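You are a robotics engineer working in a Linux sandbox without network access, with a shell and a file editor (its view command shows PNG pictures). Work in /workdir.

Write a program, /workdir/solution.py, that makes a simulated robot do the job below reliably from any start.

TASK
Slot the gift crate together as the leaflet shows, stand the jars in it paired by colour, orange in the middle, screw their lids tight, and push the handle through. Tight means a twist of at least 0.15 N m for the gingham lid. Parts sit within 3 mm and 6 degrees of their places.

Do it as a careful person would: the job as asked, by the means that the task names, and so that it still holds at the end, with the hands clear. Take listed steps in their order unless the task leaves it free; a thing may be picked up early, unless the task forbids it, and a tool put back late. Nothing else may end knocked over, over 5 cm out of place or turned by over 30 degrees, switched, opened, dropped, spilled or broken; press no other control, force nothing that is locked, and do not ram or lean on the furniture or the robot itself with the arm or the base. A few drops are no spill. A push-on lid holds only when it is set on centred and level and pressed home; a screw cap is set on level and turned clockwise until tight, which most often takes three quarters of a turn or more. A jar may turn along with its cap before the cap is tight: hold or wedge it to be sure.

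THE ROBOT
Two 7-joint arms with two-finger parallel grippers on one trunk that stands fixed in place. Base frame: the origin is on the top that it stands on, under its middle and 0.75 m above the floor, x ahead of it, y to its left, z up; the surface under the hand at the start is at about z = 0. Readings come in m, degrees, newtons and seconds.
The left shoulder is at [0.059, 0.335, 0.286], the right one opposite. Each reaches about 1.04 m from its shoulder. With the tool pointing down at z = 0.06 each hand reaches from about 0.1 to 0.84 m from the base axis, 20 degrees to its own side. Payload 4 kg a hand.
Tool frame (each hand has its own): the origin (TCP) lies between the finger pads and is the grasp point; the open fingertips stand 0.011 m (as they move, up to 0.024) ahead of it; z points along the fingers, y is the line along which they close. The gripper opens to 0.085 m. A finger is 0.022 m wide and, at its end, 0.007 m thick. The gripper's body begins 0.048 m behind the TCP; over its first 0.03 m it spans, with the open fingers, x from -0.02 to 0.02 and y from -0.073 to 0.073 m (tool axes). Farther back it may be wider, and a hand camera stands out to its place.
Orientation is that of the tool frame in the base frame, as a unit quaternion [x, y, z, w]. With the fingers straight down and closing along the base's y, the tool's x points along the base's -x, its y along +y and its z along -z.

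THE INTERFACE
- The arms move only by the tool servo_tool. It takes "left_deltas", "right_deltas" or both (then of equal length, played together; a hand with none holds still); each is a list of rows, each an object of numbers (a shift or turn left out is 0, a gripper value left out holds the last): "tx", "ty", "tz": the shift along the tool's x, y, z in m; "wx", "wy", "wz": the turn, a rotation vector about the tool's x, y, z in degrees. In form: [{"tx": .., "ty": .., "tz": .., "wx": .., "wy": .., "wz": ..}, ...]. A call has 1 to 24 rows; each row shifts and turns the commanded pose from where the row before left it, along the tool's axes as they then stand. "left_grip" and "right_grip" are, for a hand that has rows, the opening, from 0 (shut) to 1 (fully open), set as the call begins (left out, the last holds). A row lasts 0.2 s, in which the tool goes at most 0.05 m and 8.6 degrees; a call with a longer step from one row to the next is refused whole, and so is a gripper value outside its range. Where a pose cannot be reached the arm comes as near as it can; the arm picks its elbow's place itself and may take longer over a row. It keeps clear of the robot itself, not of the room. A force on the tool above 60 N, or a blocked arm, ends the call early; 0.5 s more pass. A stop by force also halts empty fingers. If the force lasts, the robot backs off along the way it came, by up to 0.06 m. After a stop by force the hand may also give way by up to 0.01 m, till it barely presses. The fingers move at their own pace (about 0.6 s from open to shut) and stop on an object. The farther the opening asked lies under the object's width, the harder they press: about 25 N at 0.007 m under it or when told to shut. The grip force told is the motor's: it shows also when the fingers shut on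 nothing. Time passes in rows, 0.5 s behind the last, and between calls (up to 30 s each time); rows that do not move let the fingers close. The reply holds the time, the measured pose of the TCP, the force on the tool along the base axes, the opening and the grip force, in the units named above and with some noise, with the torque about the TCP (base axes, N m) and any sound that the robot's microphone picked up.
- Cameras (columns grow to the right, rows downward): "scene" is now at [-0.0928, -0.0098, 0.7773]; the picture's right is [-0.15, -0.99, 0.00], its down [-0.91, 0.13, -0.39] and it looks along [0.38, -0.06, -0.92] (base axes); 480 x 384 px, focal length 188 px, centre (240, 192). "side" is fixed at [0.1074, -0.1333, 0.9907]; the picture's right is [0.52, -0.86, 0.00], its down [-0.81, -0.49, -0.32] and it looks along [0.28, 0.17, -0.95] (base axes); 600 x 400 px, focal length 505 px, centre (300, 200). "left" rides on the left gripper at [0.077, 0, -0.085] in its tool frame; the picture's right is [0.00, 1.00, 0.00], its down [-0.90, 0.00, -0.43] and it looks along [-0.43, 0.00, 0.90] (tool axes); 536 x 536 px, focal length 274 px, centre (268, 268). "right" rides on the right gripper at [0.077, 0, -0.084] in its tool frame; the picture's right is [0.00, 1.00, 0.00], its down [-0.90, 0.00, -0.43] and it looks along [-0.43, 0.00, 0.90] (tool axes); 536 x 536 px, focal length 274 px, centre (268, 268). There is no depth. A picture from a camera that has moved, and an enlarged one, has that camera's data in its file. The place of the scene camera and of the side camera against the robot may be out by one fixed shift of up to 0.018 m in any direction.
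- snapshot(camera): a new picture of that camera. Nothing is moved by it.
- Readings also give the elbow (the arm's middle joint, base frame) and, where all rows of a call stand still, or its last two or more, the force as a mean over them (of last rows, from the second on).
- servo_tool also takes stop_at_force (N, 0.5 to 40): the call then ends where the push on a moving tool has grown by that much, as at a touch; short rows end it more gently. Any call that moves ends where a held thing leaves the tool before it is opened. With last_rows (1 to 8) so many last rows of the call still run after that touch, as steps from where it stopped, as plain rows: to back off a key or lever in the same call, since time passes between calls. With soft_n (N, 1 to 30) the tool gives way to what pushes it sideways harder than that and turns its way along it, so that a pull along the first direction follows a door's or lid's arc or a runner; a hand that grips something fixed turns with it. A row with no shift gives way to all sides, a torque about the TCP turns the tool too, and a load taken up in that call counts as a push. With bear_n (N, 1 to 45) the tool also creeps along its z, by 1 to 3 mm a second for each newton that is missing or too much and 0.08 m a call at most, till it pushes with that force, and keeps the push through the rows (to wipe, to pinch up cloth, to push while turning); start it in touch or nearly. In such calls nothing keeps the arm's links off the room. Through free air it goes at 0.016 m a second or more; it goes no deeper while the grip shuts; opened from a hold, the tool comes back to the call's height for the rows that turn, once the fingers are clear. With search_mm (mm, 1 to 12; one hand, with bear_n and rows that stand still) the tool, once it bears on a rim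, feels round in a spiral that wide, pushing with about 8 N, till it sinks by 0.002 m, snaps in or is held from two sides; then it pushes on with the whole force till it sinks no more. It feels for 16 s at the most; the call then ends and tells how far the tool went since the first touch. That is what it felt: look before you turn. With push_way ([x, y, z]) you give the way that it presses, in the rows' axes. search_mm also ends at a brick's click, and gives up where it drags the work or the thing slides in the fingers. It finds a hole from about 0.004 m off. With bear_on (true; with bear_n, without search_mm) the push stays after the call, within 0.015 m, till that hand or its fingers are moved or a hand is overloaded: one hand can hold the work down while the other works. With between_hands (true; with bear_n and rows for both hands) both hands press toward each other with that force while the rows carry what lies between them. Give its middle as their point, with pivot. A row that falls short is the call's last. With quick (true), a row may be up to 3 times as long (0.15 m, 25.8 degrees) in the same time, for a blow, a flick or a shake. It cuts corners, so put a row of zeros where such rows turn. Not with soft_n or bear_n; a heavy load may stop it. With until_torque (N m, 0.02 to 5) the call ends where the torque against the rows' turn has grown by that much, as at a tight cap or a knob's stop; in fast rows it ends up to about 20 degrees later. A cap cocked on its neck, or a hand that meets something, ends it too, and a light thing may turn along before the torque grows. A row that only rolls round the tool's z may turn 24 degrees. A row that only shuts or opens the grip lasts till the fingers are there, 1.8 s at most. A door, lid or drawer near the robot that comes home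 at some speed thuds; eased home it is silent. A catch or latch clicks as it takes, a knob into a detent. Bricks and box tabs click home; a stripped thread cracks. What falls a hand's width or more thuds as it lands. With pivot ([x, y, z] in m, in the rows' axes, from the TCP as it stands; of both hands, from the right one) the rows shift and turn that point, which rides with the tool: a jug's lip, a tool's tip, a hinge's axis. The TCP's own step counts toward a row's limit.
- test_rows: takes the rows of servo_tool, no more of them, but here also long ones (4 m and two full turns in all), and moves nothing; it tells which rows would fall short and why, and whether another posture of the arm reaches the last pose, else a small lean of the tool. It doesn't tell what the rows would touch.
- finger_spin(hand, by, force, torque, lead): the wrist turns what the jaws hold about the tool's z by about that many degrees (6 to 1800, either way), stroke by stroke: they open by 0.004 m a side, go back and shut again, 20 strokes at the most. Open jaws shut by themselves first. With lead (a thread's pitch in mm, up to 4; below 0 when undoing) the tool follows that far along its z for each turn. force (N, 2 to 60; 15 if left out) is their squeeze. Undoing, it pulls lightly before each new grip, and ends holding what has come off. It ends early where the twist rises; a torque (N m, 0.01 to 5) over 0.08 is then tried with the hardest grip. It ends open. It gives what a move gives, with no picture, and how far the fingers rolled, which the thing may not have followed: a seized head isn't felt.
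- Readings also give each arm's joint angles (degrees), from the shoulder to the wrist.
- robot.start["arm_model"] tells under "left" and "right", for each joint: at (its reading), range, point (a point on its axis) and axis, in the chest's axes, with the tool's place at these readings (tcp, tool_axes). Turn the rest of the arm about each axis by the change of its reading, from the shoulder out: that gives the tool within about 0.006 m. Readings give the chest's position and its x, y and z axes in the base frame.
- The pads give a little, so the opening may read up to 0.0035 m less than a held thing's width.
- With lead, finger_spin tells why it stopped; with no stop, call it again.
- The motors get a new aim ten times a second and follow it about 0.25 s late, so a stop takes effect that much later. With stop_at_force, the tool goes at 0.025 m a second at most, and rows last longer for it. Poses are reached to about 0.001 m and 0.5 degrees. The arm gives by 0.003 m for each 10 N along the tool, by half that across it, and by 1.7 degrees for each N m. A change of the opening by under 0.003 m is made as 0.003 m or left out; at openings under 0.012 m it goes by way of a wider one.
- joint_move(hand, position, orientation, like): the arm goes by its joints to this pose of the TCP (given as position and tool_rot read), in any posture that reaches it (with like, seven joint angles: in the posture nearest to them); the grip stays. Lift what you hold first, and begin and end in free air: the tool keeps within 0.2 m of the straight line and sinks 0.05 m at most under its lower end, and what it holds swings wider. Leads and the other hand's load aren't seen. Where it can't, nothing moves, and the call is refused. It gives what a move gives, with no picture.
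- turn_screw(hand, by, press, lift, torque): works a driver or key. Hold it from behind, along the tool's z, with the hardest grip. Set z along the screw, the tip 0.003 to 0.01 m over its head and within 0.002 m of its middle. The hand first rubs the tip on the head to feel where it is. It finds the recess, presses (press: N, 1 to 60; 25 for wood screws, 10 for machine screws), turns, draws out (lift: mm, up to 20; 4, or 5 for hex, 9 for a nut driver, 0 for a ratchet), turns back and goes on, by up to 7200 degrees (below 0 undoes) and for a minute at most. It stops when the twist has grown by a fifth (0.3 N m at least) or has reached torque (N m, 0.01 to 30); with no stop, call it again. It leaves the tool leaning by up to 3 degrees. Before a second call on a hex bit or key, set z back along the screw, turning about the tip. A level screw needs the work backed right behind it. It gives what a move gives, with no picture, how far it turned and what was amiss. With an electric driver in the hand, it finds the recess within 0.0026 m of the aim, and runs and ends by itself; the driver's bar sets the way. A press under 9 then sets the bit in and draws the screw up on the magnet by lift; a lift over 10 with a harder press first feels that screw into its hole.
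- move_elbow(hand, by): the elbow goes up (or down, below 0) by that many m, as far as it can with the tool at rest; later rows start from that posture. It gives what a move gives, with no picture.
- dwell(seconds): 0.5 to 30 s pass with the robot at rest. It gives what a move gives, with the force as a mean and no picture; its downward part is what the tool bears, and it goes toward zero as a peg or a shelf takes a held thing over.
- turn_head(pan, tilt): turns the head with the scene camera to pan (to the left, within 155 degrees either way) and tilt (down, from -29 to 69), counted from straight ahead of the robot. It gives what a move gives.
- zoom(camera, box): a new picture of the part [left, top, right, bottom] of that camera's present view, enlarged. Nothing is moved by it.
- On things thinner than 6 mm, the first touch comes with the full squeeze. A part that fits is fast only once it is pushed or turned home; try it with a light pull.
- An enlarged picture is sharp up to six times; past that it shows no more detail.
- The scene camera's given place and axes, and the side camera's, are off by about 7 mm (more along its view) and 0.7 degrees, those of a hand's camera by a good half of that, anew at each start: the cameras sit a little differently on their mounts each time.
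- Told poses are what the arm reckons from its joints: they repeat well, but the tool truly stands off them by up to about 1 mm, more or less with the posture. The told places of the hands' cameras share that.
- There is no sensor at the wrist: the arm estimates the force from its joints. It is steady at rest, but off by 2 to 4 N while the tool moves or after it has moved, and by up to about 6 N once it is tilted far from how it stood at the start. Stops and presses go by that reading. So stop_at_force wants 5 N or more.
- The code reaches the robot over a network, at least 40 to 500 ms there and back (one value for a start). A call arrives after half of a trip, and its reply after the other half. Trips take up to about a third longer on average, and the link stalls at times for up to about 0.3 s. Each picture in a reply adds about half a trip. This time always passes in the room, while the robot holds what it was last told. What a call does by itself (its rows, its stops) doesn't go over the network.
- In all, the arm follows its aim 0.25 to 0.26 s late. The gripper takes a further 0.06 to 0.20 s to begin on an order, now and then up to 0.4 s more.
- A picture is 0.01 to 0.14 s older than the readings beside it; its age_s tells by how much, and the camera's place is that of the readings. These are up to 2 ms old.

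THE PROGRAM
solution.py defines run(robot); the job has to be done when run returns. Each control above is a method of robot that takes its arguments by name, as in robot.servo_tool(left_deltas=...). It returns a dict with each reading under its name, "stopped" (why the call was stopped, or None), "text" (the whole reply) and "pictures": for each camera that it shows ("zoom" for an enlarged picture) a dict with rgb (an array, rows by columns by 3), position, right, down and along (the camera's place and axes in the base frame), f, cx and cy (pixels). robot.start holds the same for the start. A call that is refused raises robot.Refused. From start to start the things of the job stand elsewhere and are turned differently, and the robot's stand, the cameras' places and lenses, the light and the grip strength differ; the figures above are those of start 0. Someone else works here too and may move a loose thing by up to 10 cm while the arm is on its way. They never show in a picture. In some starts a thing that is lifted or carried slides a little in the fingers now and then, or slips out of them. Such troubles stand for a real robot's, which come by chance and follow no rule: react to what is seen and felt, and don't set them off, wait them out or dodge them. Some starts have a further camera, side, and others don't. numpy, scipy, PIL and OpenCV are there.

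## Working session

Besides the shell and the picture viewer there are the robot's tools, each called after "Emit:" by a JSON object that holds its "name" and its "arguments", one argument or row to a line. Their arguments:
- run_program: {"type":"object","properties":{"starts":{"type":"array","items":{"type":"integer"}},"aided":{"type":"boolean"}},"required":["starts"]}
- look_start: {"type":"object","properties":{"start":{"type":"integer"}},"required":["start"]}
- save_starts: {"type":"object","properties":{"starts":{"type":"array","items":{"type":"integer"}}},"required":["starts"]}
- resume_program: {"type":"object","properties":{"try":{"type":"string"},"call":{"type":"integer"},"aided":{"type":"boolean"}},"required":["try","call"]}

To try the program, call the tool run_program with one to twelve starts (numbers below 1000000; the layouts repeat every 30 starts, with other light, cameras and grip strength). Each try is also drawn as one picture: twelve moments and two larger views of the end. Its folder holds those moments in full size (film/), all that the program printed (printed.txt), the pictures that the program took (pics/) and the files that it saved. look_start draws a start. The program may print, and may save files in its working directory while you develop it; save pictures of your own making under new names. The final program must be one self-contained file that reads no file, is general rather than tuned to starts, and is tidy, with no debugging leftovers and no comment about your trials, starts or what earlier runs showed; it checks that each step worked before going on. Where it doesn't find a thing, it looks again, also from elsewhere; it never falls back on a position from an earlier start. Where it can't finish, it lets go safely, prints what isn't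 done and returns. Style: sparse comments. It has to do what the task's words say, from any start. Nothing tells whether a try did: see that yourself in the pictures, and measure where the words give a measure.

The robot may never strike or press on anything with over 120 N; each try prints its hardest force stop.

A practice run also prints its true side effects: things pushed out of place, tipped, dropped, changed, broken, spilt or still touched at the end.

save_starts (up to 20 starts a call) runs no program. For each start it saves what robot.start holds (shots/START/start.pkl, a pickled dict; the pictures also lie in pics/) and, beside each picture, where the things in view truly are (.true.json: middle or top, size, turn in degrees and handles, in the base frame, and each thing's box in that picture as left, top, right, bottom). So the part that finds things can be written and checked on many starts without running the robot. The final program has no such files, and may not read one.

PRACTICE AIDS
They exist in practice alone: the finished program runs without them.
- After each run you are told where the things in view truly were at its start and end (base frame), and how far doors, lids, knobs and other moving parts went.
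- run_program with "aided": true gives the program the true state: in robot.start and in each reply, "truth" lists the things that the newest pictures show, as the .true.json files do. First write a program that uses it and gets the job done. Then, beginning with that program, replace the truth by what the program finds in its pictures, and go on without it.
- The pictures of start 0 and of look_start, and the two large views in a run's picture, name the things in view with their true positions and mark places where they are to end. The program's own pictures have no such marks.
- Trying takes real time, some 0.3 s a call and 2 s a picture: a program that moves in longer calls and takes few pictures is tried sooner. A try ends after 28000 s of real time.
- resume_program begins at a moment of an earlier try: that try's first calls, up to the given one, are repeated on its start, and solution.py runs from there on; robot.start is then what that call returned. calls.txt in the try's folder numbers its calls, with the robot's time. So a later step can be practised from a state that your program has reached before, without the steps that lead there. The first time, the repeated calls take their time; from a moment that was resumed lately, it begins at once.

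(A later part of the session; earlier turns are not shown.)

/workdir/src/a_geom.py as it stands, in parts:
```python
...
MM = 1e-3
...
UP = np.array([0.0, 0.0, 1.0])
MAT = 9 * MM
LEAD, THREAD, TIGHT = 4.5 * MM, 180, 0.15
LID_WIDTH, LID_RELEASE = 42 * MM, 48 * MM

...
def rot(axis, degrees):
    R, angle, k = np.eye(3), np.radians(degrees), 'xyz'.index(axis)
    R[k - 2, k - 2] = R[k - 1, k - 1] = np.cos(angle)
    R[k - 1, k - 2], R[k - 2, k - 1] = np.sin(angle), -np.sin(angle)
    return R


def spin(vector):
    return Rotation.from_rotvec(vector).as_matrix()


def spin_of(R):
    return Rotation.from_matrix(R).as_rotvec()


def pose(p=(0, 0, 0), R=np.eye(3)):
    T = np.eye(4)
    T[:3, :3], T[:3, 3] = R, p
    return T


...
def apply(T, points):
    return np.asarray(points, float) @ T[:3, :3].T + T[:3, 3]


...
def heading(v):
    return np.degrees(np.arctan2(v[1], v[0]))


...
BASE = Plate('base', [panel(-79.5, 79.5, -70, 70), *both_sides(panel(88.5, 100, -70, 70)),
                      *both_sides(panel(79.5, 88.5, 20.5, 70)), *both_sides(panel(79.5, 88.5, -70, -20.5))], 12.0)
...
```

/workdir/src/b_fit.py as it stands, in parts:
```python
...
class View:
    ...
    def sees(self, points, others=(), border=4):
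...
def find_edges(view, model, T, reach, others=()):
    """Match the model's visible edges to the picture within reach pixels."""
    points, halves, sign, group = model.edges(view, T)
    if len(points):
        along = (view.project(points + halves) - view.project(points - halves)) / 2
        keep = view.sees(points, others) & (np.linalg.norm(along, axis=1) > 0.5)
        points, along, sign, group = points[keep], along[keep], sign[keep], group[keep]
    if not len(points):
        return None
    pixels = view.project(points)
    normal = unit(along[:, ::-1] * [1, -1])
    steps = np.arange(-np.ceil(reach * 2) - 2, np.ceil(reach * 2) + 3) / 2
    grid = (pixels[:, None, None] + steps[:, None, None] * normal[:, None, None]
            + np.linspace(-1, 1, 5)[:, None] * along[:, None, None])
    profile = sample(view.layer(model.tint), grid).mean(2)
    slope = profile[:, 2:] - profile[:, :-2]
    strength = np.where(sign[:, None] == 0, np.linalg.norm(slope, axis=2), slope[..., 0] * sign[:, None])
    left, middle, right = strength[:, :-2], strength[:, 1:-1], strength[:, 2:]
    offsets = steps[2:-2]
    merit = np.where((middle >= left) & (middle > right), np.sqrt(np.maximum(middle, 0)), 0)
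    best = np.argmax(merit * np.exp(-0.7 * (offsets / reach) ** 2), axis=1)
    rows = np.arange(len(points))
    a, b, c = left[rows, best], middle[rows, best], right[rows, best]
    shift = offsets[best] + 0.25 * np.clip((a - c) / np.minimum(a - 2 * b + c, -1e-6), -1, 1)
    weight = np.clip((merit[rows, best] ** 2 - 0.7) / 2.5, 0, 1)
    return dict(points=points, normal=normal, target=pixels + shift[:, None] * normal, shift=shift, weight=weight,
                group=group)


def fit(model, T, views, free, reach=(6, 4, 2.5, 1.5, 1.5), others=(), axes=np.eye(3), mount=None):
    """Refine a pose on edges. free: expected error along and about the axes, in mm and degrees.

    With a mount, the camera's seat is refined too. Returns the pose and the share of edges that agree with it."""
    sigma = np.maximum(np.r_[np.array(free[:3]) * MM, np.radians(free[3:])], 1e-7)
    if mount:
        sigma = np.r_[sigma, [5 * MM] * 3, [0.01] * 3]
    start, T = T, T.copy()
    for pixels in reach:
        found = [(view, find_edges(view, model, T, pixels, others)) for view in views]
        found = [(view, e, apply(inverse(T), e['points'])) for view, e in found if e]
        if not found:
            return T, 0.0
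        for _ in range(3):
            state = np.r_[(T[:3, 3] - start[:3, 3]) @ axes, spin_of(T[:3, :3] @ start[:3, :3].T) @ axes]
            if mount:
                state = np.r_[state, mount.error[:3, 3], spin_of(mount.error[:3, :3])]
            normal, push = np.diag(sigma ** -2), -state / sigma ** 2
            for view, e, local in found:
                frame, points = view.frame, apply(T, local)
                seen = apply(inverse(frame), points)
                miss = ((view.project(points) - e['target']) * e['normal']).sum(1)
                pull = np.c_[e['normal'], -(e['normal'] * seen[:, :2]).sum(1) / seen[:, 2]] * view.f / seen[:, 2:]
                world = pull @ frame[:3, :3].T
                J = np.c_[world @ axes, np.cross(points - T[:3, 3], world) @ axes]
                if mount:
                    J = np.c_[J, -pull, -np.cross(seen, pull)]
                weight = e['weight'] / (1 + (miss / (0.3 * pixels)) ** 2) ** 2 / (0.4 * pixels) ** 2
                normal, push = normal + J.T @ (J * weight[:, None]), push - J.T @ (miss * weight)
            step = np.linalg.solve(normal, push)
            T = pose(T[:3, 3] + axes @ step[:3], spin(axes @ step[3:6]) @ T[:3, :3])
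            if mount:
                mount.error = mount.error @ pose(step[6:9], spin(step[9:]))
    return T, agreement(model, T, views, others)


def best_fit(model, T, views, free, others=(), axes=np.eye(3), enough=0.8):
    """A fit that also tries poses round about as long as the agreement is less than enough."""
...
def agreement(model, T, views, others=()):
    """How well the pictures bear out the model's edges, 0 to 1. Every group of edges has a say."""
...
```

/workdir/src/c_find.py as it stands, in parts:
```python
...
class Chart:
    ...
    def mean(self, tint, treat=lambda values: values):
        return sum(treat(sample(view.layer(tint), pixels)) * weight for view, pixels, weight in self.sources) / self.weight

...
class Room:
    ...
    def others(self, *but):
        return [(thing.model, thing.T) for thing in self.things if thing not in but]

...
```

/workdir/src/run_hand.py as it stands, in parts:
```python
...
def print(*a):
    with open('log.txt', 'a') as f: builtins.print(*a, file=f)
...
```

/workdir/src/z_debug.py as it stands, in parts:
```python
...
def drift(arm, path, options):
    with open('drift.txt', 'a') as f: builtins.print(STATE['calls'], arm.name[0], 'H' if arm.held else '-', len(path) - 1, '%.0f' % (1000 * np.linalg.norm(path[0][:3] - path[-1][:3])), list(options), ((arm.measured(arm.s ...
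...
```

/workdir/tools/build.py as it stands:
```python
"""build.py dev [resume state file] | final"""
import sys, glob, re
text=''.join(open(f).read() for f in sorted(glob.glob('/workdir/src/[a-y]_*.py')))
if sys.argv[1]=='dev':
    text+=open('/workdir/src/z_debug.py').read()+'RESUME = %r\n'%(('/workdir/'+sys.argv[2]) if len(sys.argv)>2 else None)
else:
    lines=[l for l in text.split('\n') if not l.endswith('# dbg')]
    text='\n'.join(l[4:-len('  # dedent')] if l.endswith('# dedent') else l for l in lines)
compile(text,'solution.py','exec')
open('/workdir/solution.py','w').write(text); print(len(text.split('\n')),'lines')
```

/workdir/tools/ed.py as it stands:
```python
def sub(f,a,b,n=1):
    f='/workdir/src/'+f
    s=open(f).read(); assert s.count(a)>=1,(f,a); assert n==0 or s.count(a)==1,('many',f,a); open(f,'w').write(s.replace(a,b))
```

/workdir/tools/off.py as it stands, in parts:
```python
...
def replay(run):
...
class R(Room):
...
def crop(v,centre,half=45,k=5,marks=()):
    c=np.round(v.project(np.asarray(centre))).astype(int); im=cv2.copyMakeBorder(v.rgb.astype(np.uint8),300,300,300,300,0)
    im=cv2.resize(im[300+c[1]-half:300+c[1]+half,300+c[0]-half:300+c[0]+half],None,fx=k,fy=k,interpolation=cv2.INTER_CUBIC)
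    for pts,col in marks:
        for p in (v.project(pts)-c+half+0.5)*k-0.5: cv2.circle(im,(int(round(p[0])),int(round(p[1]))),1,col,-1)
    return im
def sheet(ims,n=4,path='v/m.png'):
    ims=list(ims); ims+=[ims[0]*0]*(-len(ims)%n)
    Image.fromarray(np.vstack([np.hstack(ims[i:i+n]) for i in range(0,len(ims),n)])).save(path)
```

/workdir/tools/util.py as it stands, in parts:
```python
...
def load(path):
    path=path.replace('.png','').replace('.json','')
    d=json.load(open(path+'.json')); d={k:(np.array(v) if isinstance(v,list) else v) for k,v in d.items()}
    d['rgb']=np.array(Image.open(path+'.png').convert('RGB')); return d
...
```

```bash
cd /workdir; awk '/=== step 5/,/=== step 7/' runs/027_start13/log.txt | grep -v "held before\|stopped in" | cut -c1-150; grep -a " crate \|=== step" runs/027_start13/log.txt | awk '/=== step 7/,0' | awk '{if($3=="===")printf "\n%s ",$5; else printf "%s ",$NF}'
```

```text
234 405 === step 5 short divider real 318
234 405 plan short divider 45.2 (right [   0.5547   -0.0577    0.0286 -179.5604   -0.2192  -34.2437] 0.0491)
239 417 seen short divider err [ 0.6 -0.1  1.1] true [ 0.566 -0.028  0.004] yaw 90.3/-89.0 tilt 90.9/90
239 417 plan short divider 44.22 (right [   0.5546   -0.0005    0.0288 -179.7323    0.4366  -34.075 ] 0.0491)
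242 422 seen short divider err [0.4 0.  0.1] true [ 0.566 -0.028  0.004] yaw 90.4/-89.0 tilt 90.8/90
242 422 plan short divider 49 (right [   0.5547   -0.0556    0.0279 -179.3633   -0.3376  -34.2386] 0.0491)
245 426 seen short divider err [0.4 0.  0.3] true [ 0.566 -0.028  0.004] yaw 90.4/-89.0 tilt 90.8/90
245 426 plan short divider 47.58 (right [   0.5547   -0.0556    0.0281 -179.4346   -0.1241  -34.1814] 0.0491)
249 434 grip short divider 0.0469 0.0465
254 444 held 0.71 short divider err [ 0.3 -0.5  0.3] true [ 0.397 -0.008  0.217] yaw -166.3/14.0 tilt 75.4/52
256 449 offered 0.80 short divider err [ 1.3 -0.6  0.8] true [ 0.397 -0.008  0.216] yaw -166.6/14.0 tilt 51.7/52
258 453 offered 0.81 short divider err [ 1.5 -0.6  0.2] true [ 0.397 -0.008  0.216] yaw -166.5/14.0 tilt 52.2/52
261 459 grip short divider 0.0079 0.008
266 469 held 0.78 short divider err [ 1.1 -0.   0.3] true [ 0.341 -0.029  0.126] yaw 178.1/-2.0 tilt 2.9/1
266 469 crate 0.7201 [343.1  -1.   -0.1] y-1.66
268 471 held 0.81 short divider err [ 2.2 -0.1  0.3] true [ 0.34  -0.029  0.086] yaw 177.8/-2.0 tilt 0.9/3
268 471 crate 0.7201 [343.3  -0.8  -0.3] y-1.65
270 475 lowered 0 0 -0.0005732
270 475 lowered short divider err [ 1.4 -0.4 -1.9] true [ 0.341 -0.028  0.037] yaw 178.3/-1.0 tilt 0.4/1
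274 479 crate 0.8083 [342.8  -0.5   0.3] y-1.56
274 479 placed 0.81 short divider err [ 1.2 -0.1  0.3] true [ 0.341 -0.028  0.036] yaw 177.9/-2.0 tilt 0.7/0
274 479 placed [ 0.0535  0.314  -0.0339] (0.0003203 0.9713)
274 479 === step 6 short divider real 366
274 479 plan short divider 56.76 (left [  0.4979   0.123    0.0348 253.6977   0.2594  -0.6393] 0.042)
278 489 seen short divider err [ 0.4 -0.5  0.4] true [0.489 0.098 0.013] yaw 73.6/74.0 tilt 93.4/90
278 489 plan short divider 19.57 (left [  0.4985   0.1241   0.0349 253.6336   0.8592   3.3264] 0.042)
281 496 seen short divider err [ 0.  -0.5 -0.2] true [0.489 0.098 0.013] yaw 73.6/74.0 tilt 88.2/90
281 496 plan short divider 20.88 (left [  0.4963   0.1248   0.034  253.6395  -1.1331  -1.5438] 0.042)
285 506 grip short divider 0.03 0.03
289 512 held 0.81 short divider err [-0.1  0.3 -0.5] true [0.417 0.002 0.222] yaw 18.1/19.0 tilt 49.8/52
291 516 offered 0.89 short divider err [ 0.2 -0.5  0.6] true [0.417 0.002 0.222] yaw 18.0/19.0 tilt 51.2/52
293 520 offered 0.90 short divider err [ 0.2 -0.6 -0.5] true [0.417 0.002 0.222] yaw 17.9/19.0 tilt 51.8/52
296 526 grip short divider 0.0079 0.008
301 537 held 0.82 short divider err [ 0.1 -1.1  0.3] true [0.344 0.029 0.126] yaw -1.5/-1.0 tilt 0.1/1
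301 537 crate 0.839 [341.9  -0.7   0.2] y-1.49
303 538 held 0.79 short divider err [ 0.3 -0.8  0.2] true [0.341 0.028 0.086] yaw -1.6/-1.0 tilt 0.3/0
303 538 crate 0.836 [342.3  -1.1   0.3] y-1.60
305 543 lowered 0 0 6.194e-05
305 543 lowered short divider err [-0.3 -0.4  0.4] true [0.342 0.028 0.036] yaw -1.5/-1.0 tilt 0.7/0
309 546 crate 0.8463 [341.9  -1.1   0.1] y-1.58
309 546 placed 0.84 short divider err [-1.1 -0.9  1.3] true [0.342 0.028 0.036] yaw -1.7/-1.0 tilt 0.8/0
309 546 placed [-1.5369  0.2852  1.115 ] (0.00192 0.9803)
309 546 === step 7 cherry jar real 415

7 y-1.56 y-1.50 y-1.47 
8 y-1.56 y-1.56 y-1.60 
9 y-1.55 y-1.51 y-1.51 
10 y-1.63 y-1.54 y-1.59 
11 y-1.63 y-1.68 y-1.61 
12 y-1.46 y-1.53 y-1.54 
13 y-1.49 y-1.57 y-1.49 y-1.54 y-1.42 y-1.49 y-1.41 y-1.47 y-1.56 y-1.60 y-1.62 y-2.89 y-2.78 y-2.92 y-2.82 y10.74 y11.31 y11.35 y11.29 y11.32 y11.28 
```

```bash
cd /workdir; awk '/=== step 13/,0' runs/027_start13/log.txt | grep -v "held before\|stopped in" | cut -c1-170 | head -34; tail -12 runs/027_start14/drift.txt | cut -c1-150; tail -5 runs/027_start14/log.txt | cut -c1-300
```

```text
441 742 === step 13 cherry lid real 547
441 742 plan lid 28.66 (right [   0.2576   -0.3355    0.0368 -163.5575   -5.095    17.2639] 0.056)
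444 750 seen lid [ 262.2 -335.7   14.5] y151.64 tilt 0.0
444 750 plan lid 24.21 (right [   0.2589   -0.3367    0.0368 -163.3647   -5.153    17.2466] 0.056)
447 757 seen lid [ 262.1 -335.6   14.5] y151.57 tilt 0.0
447 757 plan lid 24.21 (right [   0.2588   -0.3366    0.0368 -163.4287   -5.1337   17.2524] 0.056)
451 764 grip lid 0.0409 0.042
456 773 held 0.90 lid [370.6  43.7 166.3] y-91.50 tilt 0.4
456 773 crate 0.8532 [342.2  -0.3   0.4] y-1.49
458 775 held 0.88 lid [370.9  43.3 109.5] y-91.70 tilt 0.5
458 775 crate 0.7993 [341.1  -0.2   0.1] y-1.57
458 775 locate jar 0.8574
458 775 jar jar err [1.2 0.2 0.2] true [0.37  0.056 0.047] yaw 1.2/-91.0 tilt 0.1/0
460 779 lowered 0 0 0.005164
460 779 lowered lid [371.2  57.2  78.9] y-91.64 tilt 0.1
463 782 held 0.89 lid [371.   45.8 162.8] y-92.20 tilt 0.9
463 782 crate 0.8568 [342.3  -0.6   0.2] y-1.49
465 784 held 0.85 lid [371.   45.6 109.1] y-91.44 tilt 0.6
465 784 crate 0.7908 [341.1  -0.2   0.2] y-1.54
465 784 locate jar 0.8763
465 784 jar jar err [ 0.1 -0.3  0.3] true [0.371 0.057 0.047] yaw 1.1/-91.0 tilt 0.1/0
467 788 lowered 0 0 0.003696
467 788 lowered lid [371.9  57.3  77.5] y-91.42 tilt 0.2
470 791 held 0.89 lid [371.1  45.5 163.6] y-91.45 tilt 0.2
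470 791 crate 0.8491 [342.    0.    0.6] y-1.42
472 793 held 0.85 lid [370.8  46.5 109.3] y-91.42 tilt 0.1
472 793 crate 0.7959 [341.3   0.    0.4] y-1.49
472 793 locate jar 0.7966
472 793 jar jar err [ 0.5 -2.2  0.5] true [0.371 0.058 0.047] yaw -0.7/-91.0 tilt 0.2/0
474 797 lowered 1.5 0 0.003343
474 797 lowered lid [374.2  56.1  77.4] y-91.42 tilt 0.1
477 800 held 0.88 lid [372.3  44.3 165.3] y-91.27 tilt 4.8
477 800 crate 0.8594 [342.   0.   1.] y-1.41
479 802 held 0.83 lid [371.8  44.7 110.2] y-91.47 tilt 0.2
243 r H 0 0 ['look'] [-0.4 -0.2  0.1 -0.  -0.  -0.1] [115.  26.  43. 133.  10.  21. -81.]
244 r H 2 3 [] [-0.7 -0.2 -0.  -0.  -0.1 -0.2] [115.  26.  43. 133.  10.  21. -82.]
246 r H 4 34 [] [-1.2  0.   0.3 -0.  -0.1 -0.1] [115.  26.  43. 133.   9.  21. -81.]
247 r H 3 2 [] [-1.3 -0.1 -0.4 -0.  -0.1 -0.1] [115.  26.  43. 133.   9.  21. -82.]
248 r H 0 0 ['look'] [-0.5  0.1 -0.2 -0.  -0.  -0. ] [115.  26.  43. 133.   9.  21. -82.]
249 r H 2 1 [] [-0.  -0.2  0.3  0.2  0.2 -0. ] [114.  26.  43. 133.   9.  21. -81.]
251 r H 4 35 [] [-0.5 -0.4  0.3  0.2  0.2  0.1] [114.  26.  43. 133.   9.  21. -81.]
252 r H 4 50 [] [-0.4 -0.2  0.2  0.2  0.1 -0. ] [124.  18.  49. 130.  14.  33. -86.]
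253 r H 4 96 [] [ 0.2 -0.2  0.3  0.2  0.1 -0. ] [132.   4.  51. 120.  22.  56. -92.]
254 r H 18 453 [] [ 0.8 -0.2 -0.1  0.   0.1  0.1] [108. -41.  77.  94.  40.  95.  39.]
255 r H 3 0 [] [ 0.8  0.1 -0.1  0.   0.1  0.1] [108. -41.  77.  94.  40.  95.  39.]
257 r H 3 0 [] [ 0.8  0.1 -0.1  0.   0.1  0.1] [108. -41.  77.  94.  40.  95.  39.]
250 461   .. stopped in row 10 (right hand): the force on the tool changed by as much as was asked; the commanded  
250 461 lowered 0 -1.5 0.01529
250 461 lowered short divider err [-0.8  0.7 -2.2] true [ 0.256 -0.031  0.053] yaw -176.8/3.0 tilt 0.3/22
251 462 TROUBLE the short divider catches
258 473 === end real 350
```

```bash
cd /workdir; awk '/=== step 13/,0' runs/027_start13/log.txt | grep -v "held \|locate" | cut -c1-170 | sed -n '13,60p'; grep -a "^4[67][0-9] \|^48[0-9] " runs/027_start13/calls.txt | cut -c1-200 | head -5
```

```text
460 779 lowered lid [371.2  57.2  78.9] y-91.64 tilt 0.1
463 782 crate 0.8568 [342.3  -0.6   0.2] y-1.49
465 784 crate 0.7908 [341.1  -0.2   0.2] y-1.54
465 784 jar jar err [ 0.1 -0.3  0.3] true [0.371 0.057 0.047] yaw 1.1/-91.0 tilt 0.1/0
467 788   .. stopped in row 10 (right hand): the force on the tool changed by as much as was asked; the commanded  
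467 788 lowered 0 0 0.003696
467 788 lowered lid [371.9  57.3  77.5] y-91.42 tilt 0.2
470 791 crate 0.8491 [342.    0.    0.6] y-1.42
472 793 crate 0.7959 [341.3   0.    0.4] y-1.49
472 793 jar jar err [ 0.5 -2.2  0.5] true [0.371 0.058 0.047] yaw -0.7/-91.0 tilt 0.2/0
474 797   .. stopped in row 10 (right hand): the force on the tool changed by as much as was asked; the commanded  
474 797 lowered 1.5 0 0.003343
474 797 lowered lid [374.2  56.1  77.4] y-91.42 tilt 0.1
477 800 crate 0.8594 [342.   0.   1.] y-1.41
479 802 crate 0.7853 [341.2   0.2   0.2] y-1.47
479 802 jar jar err [ 0.6 -0.4  0.4] true [0.371 0.058 0.047] yaw 2.3/-91.0 tilt 0.2/0
481 806   .. stopped in row 10 (right hand): the force on the tool changed by as much as was asked; the commanded  
481 806 lowered -1.5 0 -0.0008045
481 806 lowered lid [370.7  57.5  73.1] y-91.49 tilt 0.2
485 809 crate 0.8205 [341.9  -0.7   0.2] y-1.56
485 809 placed 0.00 lid [370.7  57.5  73.1] y-91.49 tilt 0.2
485 809 placed [-1.3606  0.7158 -0.7773] (0.001723 0.2963)
487 813 crate 0.7547 [341.3   0.3   1. ] y-1.60
487 813 placed 0.80 lid [370.7  57.2  73.2] y-91.61 tilt 2.5
487 813 placed [-1.1064 -0.4485 -1.5409] (0.001949 2.714)
487 813 spans left ((85 118) (265 268))
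487 813 spans right ((-258 -240) (-93 -84))
490 824 crate 0.7868 [342.6   0.6   0.4] y-1.62
490 824 lid on 0.74 lid [371.5  58.7  72.3] y-91.61 tilt 0.1
490 824 jar skew 0.1 threaded -3.7 jar err [0.7 0.2 0.4] true [0.371 0.058 0.047] yaw -1.5/-91.0 tilt 0.2/0
495 831 stroke -29 -29.5 25.68 0.0413 twist 0.04
495 831 stroke lid [371.5  58.7  73.5] y-121.11 tilt 0.2
500 838 stroke -29 -29.5 55.18 0.0416 twist 0.07
500 838 stroke lid [371.5  58.7  73.2] y-150.61 tilt 0.2
505 844 stroke -29 -26.5 81.68 0.0413 twist 0
505 844 stroke lid [371.5  58.7  72.8] y-177.11 tilt 0.2
510 851 stroke -29 -28 109.7 0.0416 twist -0.02
510 851 stroke lid [371.5  58.7  72.5] y154.89 tilt 0.2
515 858 stroke -29 -28 137.7 0.0416 twist -0.05
515 858 stroke lid [371.5  58.7  72.1] y126.89 tilt 0.2
520 865 stroke -29 -29.5 167.2 0.0413 twist -0.02
520 865 stroke lid [371.5  58.7  71.8] y97.39 tilt 0.2
525 872 stroke -28.82 -27.91 195.1 0.0416 twist 0.04
525 872 stroke lid [371.5  58.7  71.6] y69.48 tilt 0.2
530 878 stroke -9 -9 204.1 0.0413 twist 0.15
530 878 stroke lid [371.5  58.7  71.6] y60.48 tilt 0.2
532 879 stroke -9 -6 210.1 0.0413 twist 0.34
532 879 stroke lid [371.5  58.7  71.6] y54.48 tilt 0.2
460 779.1 s servo_tool
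461 780.5 s servo_tool
462 781.9 s servo_tool
463 782.0 s snapshot
464 783.7 s servo_tool
```

```bash
cd /workdir; awk '/^532 /,0' runs/027_start13/log.txt | grep -v "held \|locate\|stroke lid" | cut -c1-170 | head -22;  cat > tools/t2.py <<'E'
from off import *
views=replay('runs/027_start13')
print([v.call for v in views if v.call>480])
ims=[crop(v,[0.371,0.056,0.07],120,2) for v in views if v.call in (485,490,532) or 532<v.call<570]
sheet(ims[:12],4)
E
python3 tools/t2.py
```

```text
532 879 stroke -9 -6 210.1 0.0413 twist 0.34
534 881 stroke -9 -3 213.1 0.0416 twist 0.39
536 883 stroke 27 25.5 187.6 0.0416 twist -0.01
541 890 stroke 8.588 8.794 178.8 0.0413 twist -0.06
544 893 crate 0.6824 [342.6   1.    0.4] y-2.89
544 893 lid on 0.50 lid [371.9  60.3  71.5] y84.65 tilt 2.9
544 893 jar skew -19.7 threaded 158.9 jar err [1.9 6.6 0.4] true [0.37  0.055 0.047] yaw -22.6/-94.0 tilt 0.0/0
549 900 stroke -17.35 -14.68 193.3 0.0413 twist -0.05
551 902 stroke -9 -9 202.3 0.0413 twist 0.19
556 908 stroke -9 -4.5 206.8 0.0416 twist 0.34
558 909 stroke -9 -3 209.8 0.0413 twist 0.33
560 911 stroke 18 18 191.8 0.0413 twist -0.05
565 918 stroke 12.82 12.41 179.4 0.0416 twist 0.06
568 921 crate 0.6194 [343.1   1.3   0.5] y-2.78
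568 921 lid on 0.53 lid [373.3  62.1  71.2] y83.85 tilt 1.3
568 921 jar skew -39.8 threaded 139.7 jar err [0.7 5.7 0.4] true [0.372 0.056 0.047] yaw -42.6/-95.0 tilt 0.1/0
573 929 stroke 29 29.5 150.1 0.0416 twist -0.3
578 936 stroke 10.34 8.168 141.9 0.0413 twist -0.29
580 937 stroke 2.168 2.584 139.3 0.0413 twist -0.22
583 940 crate 0.5038 [343.2   2.6   0.7] y-2.92
583 940 lid on 0.52 lid [374.2  63.6  71.4] y123.10 tilt 1.5
583 940 jar skew -29.0 threaded 111.1 jar err [2.7 7.8 0.6] true [0.371 0.055 0.047] yaw -32.0/-64.0 tilt 0.3/0
[485, 487, 490, 495, 500, 505, 510, 515, 520, 525, 530, 532, 534, 536, 541, 544, 549, 551, 556, 558, 560, 565, 568, 573, 578, 580, 583, 588, 591, 596, 601, 603, 605, 607, 609, 611]
```

View /workdir/v/m.png

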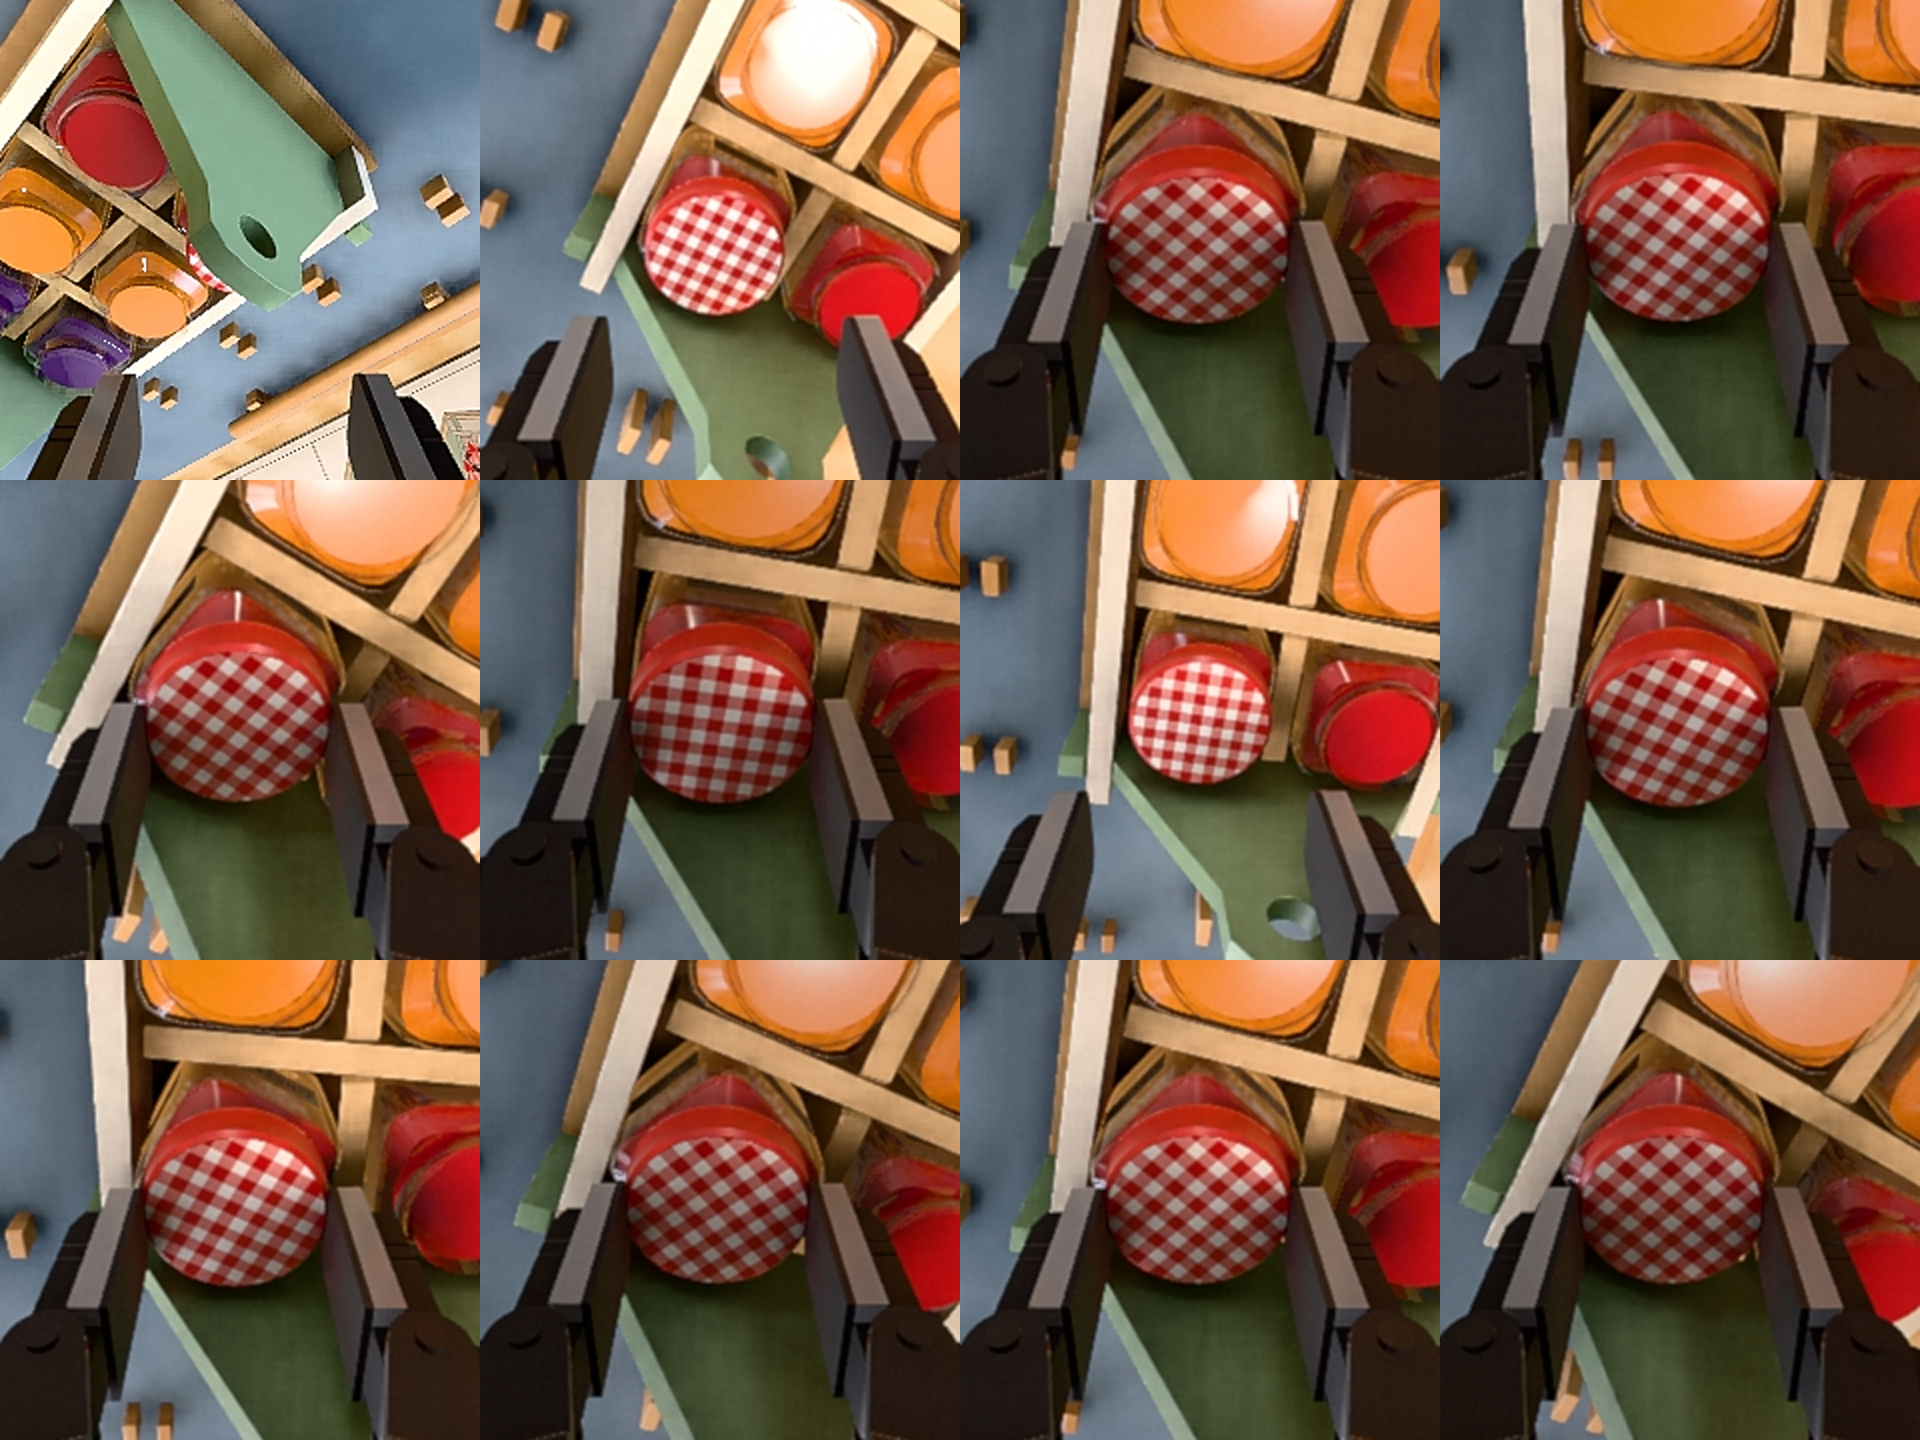

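```bash
cd /workdir; cat tools/fk.py | head -30; python3 - <<'E'
import re,pickle,numpy as np
np.set_printoptions(precision=3,suppress=True,linewidth=200)
m=pickle.load(open('shots/0/start.pkl','rb'))['arm_model']['right']
print({k:(v if k!='joints' else [(j['range'],np.round(j['point'],3).tolist()) for j in v]) for k,v in m.items()} if isinstance(m,dict) else m)
for s in (14,7,1,13):
  for side in 'lr':
    out=[];last=None
    for l in open(f'runs/027_start{s}/drift.txt'):
        w=l.split()
        if w[1]!=side: continue
        j=np.array(l.rsplit('[',1)[1].strip(' ]\n').split(),float)
        if last is None or abs(j[0]-last[0])>35: out.append('%s:%d/%d'%(w[0],j[0],j[1])); last=j
    print(s,side,' '.join(out[:45]))
E
```

```text
import pickle, numpy as np
from scipy.spatial.transform import Rotation as Ro
s=pickle.load(open('/workdir/shots/0/start.pkl','rb'))
def fk(n,q):
    m=s['arm_model'][n]; T=np.eye(4); P=[]
    for k in range(7):
        p=np.array(m['point'][k]); P.append(T[:3,:3]@p+T[:3,3])
        R=Ro.from_rotvec(np.array(m['axis'][k])*np.radians(q[k]-m['at'][k])).as_matrix()
        A=np.eye(4); A[:3,:3]=R; A[:3,3]=p-R@p; T=T@A
    return np.array(P)+[0,0,.2859], T[:3,:3]@m['tcp']+T[:3,3]+[0,0,.2859], T[:3,:3]@np.array(m['tool_axes']).T
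if __name__=='__main__':
    for q in ([44,37,51,145,-53,25,113],[0,10,0,145,0,25,113],[100,40,100,145,-53,25,113],[61,30,71,140,-34,38,96]):
        P,t,R=fk('right',q); print(np.linalg.norm(P[5]-P[1]).round(4),np.linalg.norm(t-0.31*R[:,2]-[.059,-.335,.286]).round(4),t.round(4),P[3].round(3))
{'at': [-35.87, 33.63, -77.63, 83.48, 32.76, 88.63, 139.75], 'range': [[-175.0, 175.0], [-126.0, 126.0], [-175.0, 175.0], [2.0, 145.0], [-175.0, 175.0], [-117.0, 117.0], [-175.0, 175.0]], 'point': [[0.06, -0.33, -0.1283], [0.0569, -0.3344, 0.0], [0.1475, -0.4078, 0.1752], [0.2386, -0.4719, 0.3538], [0.3942, -0.3331, 0.3524], [0.4749, -0.2646, 0.3499], [0.4749, -0.2644, 0.1825]], 'axis': [[0.0, 0.0, 1.0], [0.5859, 0.8104, 0.0], [-0.4488, 0.3245, -0.8326], [-0.5336, 0.6501, 0.541], [-0.7631, -0.6458, 0.0234], [-0.646, 0.7633, -0.0001], [-0.0004, -0.0002, 1.0]], 'slides': [False, False, False, False, False, False, False], 'tcp': [0.475, -0.2644, 0.0404], 'tool_axes': [[-1.0, 0.0002, -0.0004], [0.0002, 1.0, 0.0002], [0.0004, 0.0002, -1.0]]}
14 l 1:-23/9 3:28/19 9:65/8 15:29/20 97:-11/27 105:40/23 120:-1/11 133:35/30 205:-14/8
14 r 2:-38/11 26:18/28 30:63/9 36:26/21 207:91/24 211:18/35 220:124/20
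7 l 1:-42/11 3:17/23 21:-24/12 59:27/41 145:-18/26 153:34/22 165:-39/10 247:29/31 341:-41/11
7 r 2:-49/13 26:10/39 30:47/12 38:0/9 170:36/42 246:-25/9 268:32/24 303:-30/10 307:24/26 346:-16/8
1 l 1:-5/8 3:42/17 21:5/11 59:59/31 73:20/9 190:-16/9 224:65/28 228:0/55 250:36/29 258:-15/8 266:33/32 272:-4/12 294:43/35 346:92/30 348:26/10 358:71/16 366:35/12 386:77/41 392:122/0 397:-60/17 415:7/37 417:-42/20 435:2/40 441:-40/10 449:20/34 455:-24/13 477:30/34 529:68/22 531:5/8 539:47/34 573:95/-18 578:-48/23 598:4/40 600:-49/27 619:0/48 625:-60/16 633:13/36 639:-44/17
1 r 2:-52/13 26:9/40 30:46/12 38:-1/9 203:77/24 215:30/31 222:-14/9 259:26/26 289:65/20 293:8/8 305:53/37 319:96/32 321:36/12 335:87/-2 337:26/25 339:86/36 341:39/14 351:90/28 355:37/13 369:76/25 373:35/17 377:72/24 383:30/11 400:76/36 406:116/4 408:72/28 430:30/27 432:89/45 434:43/16 444:94/32 448:39/14 462:76/29 466:36/17 470:74/24 476:31/11 490:76/37 496:117/4 498:72/28 520:30/27 522:89/50 524:43/16 534:94/32 538:40/14 552:76/29 556:37/17
13 l 1:-8/8 3:38/18 21:-1/12 59:60/31 95:19/28 103:61/23 127:15/9 164:54/31 216:7/24 224:56/21 236:-5/8 255:34/32 257:-41/29 265:19/52 612:-31/9
13 r 2:-41/11 26:12/36 30:52/11 38:6/8 129:47/20 151:-26/9 190:18/38 211:-19/9 238:22/44 241:73/45 253:-41/73 290:17/46 292:-47/59 300:38/33 311:-27/40 322:27/35 333:-10/40 344:36/30 355:-39/38 366:35/27 377:-24/47 388:36/24 399:-22/43 412:15/32 443:-60/18 446:-11/26 455:35/41 488:-55/14
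```

```bash
cd /workdir; cp -r src /tmp/src_027; python3 - <<'E'
import sys; sys.path.insert(0,'tools')
from ed import sub
sub('b_fit.py','''    return dict(points=points, normal=normal, target=pixels + shift[:, None] * normal, shift=shift, weight=weight,
                group=group)''','''    return dict(points=points, normal=normal, target=pixels + shift[:, None] * normal, shift=shift, weight=weight,
                group=group, brighter=np.tanh(slope[rows, best + 1, 0] / 4))''')
sub('b_fit.py','''    sigma = np.maximum(np.r_[np.array(free[:3]) * MM, np.radians(free[3:])], 1e-7)''','''    sigma = np.maximum(np.r_[np.array(free[:3]) * MM, np.radians(free[3:]), BLOOM], 1e-7)''')
sub('b_fit.py','''    start, T = T, T.copy()
''','''    start, T, bloom = T, T.copy(), 0.0
''')
sub('b_fit.py','''spin_of(T[:3, :3] @ start[:3, :3].T) @ axes]''','''spin_of(T[:3, :3] @ start[:3, :3].T) @ axes, bloom]''')
sub('b_fit.py','''* e['normal']).sum(1)
''','''* e['normal']).sum(1) - bloom * e['brighter']
''')
sub('b_fit.py','''world) @ axes]
''','''world) @ axes, -e['brighter']]
''')
sub('b_fit.py','''            T = pose(T[:3, 3] + axes @ step[:3], spin(axes @ step[3:6]) @ T[:3, :3])
''','''            T, bloom = pose(T[:3, 3] + axes @ step[:3], spin(axes @ step[3:6]) @ T[:3, :3]), bloom + step[6]
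''')
sub('b_fit.py','pose(step[6:9], spin(step[9:]))','pose(step[7:10], spin(step[10:]))')
sub('b_fit.py','''    return T, agreement(model, T, views, others)
''','''    fit.bloom = bloom  # dbg
    return T, agreement(model, T, views, others)
''')
sub('a_geom.py','MAT = 9 * MM\n','MAT = 9 * MM\nBLOOM = 0.6\n')
E
python3 tools/build.py dev; cat > tools/t3.py <<'E'
from off import *
for s in (7,13,14,1):
    views=replay(f'runs/027_start{s}')
    res={}
    for v in views[:130]:
        if not v.info['things'] or not v.info['truth']: continue
        room=R(v.info['things'])
        for t in room.things:
            if not isinstance(t.model,Plate) or t.model is BASE: continue
            c=[x for x in v.info['truth'] if t.model.name in x['name'] and np.linalg.norm(x['centre']-t.place)<0.012 and x['tilt']==0]
            if not c or np.linalg.norm(v.eye-t.place)>0.26 or v.sees(apply(t.T,t.model.corners),room.others(t)).mean()<0.45: continue
            T=pose(c[0]['centre'],rot('z',heading(t.T[:3,0])))
            edge=abs((v.eye-t.place)@T[:3,1])<0.02
            for b in (0,0.6):
                S.BLOOM=b
                F,sc=fit(t.model,T,[v],(3,3,3,3,3,3),(4,3,2,1.5,1.5),room.others(t),T[:3,:3])
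                res.setdefault((edge,b),[]).append([*((F[:3,3]-T[:3,3])@T[:3,:3]*1000),*np.degrees(spin_of(T[:3,:3].T@F[:3,:3]))[:2],sc,fit.bloom])
    for k in sorted(res):
        a=np.array(res[k]); print(s,'edge-on' if k[0] else 'oblique',k[1],len(a),'mean',a.mean(0).round(2),'sd',a.std(0).round(2))
E
python3 tools/t3.py
```

```text
2095 lines
7 oblique 0 137 mean [-0.62  0.19 -0.26 -0.17  0.01  0.85  0.  ] sd [0.46 0.67 0.47 0.74 0.34 0.08 0.  ]
7 oblique 0.6 137 mean [-0.65  0.14 -0.43 -0.04 -0.01  0.85  0.12] sd [0.44 0.66 0.34 0.4  0.24 0.08 0.12]
7 edge-on 0 33 mean [-0.13  0.04 -0.24  0.12 -0.05  0.84  0.  ] sd [0.6  0.6  0.91 0.36 0.44 0.06 0.  ]
7 edge-on 0.6 33 mean [-0.23  0.04 -0.26  0.04 -0.05  0.83  0.08] sd [0.55 0.6  0.72 0.47 0.36 0.06 0.15]
13 oblique 0 144 mean [ 0.03 -0.45 -0.04 -0.06  0.05  0.82  0.  ] sd [0.72 0.47 0.5  0.48 0.44 0.08 0.  ]
13 oblique 0.6 144 mean [ 0.02 -0.46 -0.03 -0.04  0.04  0.82  0.03] sd [0.72 0.48 0.49 0.41 0.46 0.08 0.13]
13 edge-on 0 60 mean [ 0.02 -0.44  0.21 -0.23  0.15  0.81  0.  ] sd [0.66 0.51 0.78 1.07 0.61 0.07 0.  ]
13 edge-on 0.6 60 mean [ 0.03 -0.44 -0.12 -0.23  0.05  0.81  0.06] sd [0.64 0.51 0.64 1.02 0.42 0.06 0.15]
14 oblique 0 114 mean [ 0.64 -0.1  -0.37 -0.21  0.01  0.78  0.  ] sd [0.66 0.78 1.   0.83 0.56 0.1  0.  ]
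14 oblique 0.6 114 mean [ 0.63 -0.18 -0.99 -0.1  -0.03  0.78  0.22] sd [0.63 0.83 0.63 0.59 0.36 0.09 0.15]
14 edge-on 0 37 mean [ 0.32 -0.36  0.58  0.17  0.14  0.78  0.  ] sd [0.81 0.69 1.29 0.72 0.92 0.09 0.  ]
14 edge-on 0.6 37 mean [ 0.52 -0.39 -0.32  0.06 -0.05  0.75  0.23] sd [0.61 0.72 0.64 0.65 0.57 0.08 0.18]
1 oblique 0 186 mean [ 0.17  0.07 -0.04 -0.   -0.17  0.75  0.  ] sd [1.01 0.74 0.84 0.75 0.56 0.14 0.  ]
1 oblique 0.6 186 mean [ 0.21  0.07 -0.42 -0.01 -0.11  0.76  0.13] sd [0.99 0.77 0.61 0.65 0.51 0.14 0.16]
1 edge-on 0 67 mean [ 0.16 -0.07  0.27 -0.08 -0.05  0.82  0.  ] sd [0.82 0.83 0.81 0.8  0.69 0.11 0.  ]
1 edge-on 0.6 67 mean [ 0.18 -0.07 -0.02 -0.13 -0.12  0.82  0.09] sd [0.8  0.82 0.68 0.89 0.64 0.1  0.17]
```

```bash
cd /workdir; cat > tools/t2.py <<'E'
from off import *
ims=[]
for s,calls,name,z in ((13,(104,117),'side',(0.12,0.04)),(7,(187,190),'short',(0.036,0.036))):
    views=replay(f'runs/027_start{s}')
    for call,zz in zip(calls,z):
        v=[v for v in views if v.call==call][0]; room=R(v.info['things'])
        c=[x for x in v.info['truth'] if name in x['name'] and abs(x['centre'][2]-zz)<0.002 and x['centre'][1]<0.02][0]
        t=min(room.things[1:],key=lambda t:np.linalg.norm(t.place-c['centre']) if name in t.model.name else 9)
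        T=pose(c['centre'],rot('z',c['yaw']-(0.8 if s==13 else 0)))
        F,sc=best_fit(t.model,T,[v],(4.5,4.5,4.5,8,8,8),room.others(t),T[:3,:3],0.6)
        print(call,sc,(F[:3,3]-T[:3,3])*1000,np.degrees(spin_of(T[:3,:3].T@F[:3,:3])),fit.bloom)
        e=find_edges(v,t.model,T,4,room.others(t))
        ims.append(crop(v,T[:3,3]+[0,0,0.015],170,2,[(e['points'],(0,0,255))]))
sheet(ims,2)
E
python3 tools/t2.py
```

```text
104 0.8501054314308294 [ 0.7826 -0.11    0.8827] [-0.797   0.4761  0.316 ] 0.08207920979366196
117 0.8007154890748412 [ 0.5366  0.0948 -0.5844] [-0.5267 -0.5453 -0.0067] 0.2796258473796675
187 0.8243431821439331 [-0.4198 -0.6021  0.0763] [0.5067 0.4494 0.1261] 0.29222799680592654
190 0.8436403092895789 [0.1554 0.6744 0.0674] [5.8605 0.9184 0.2627] 0.04004054602329248
```

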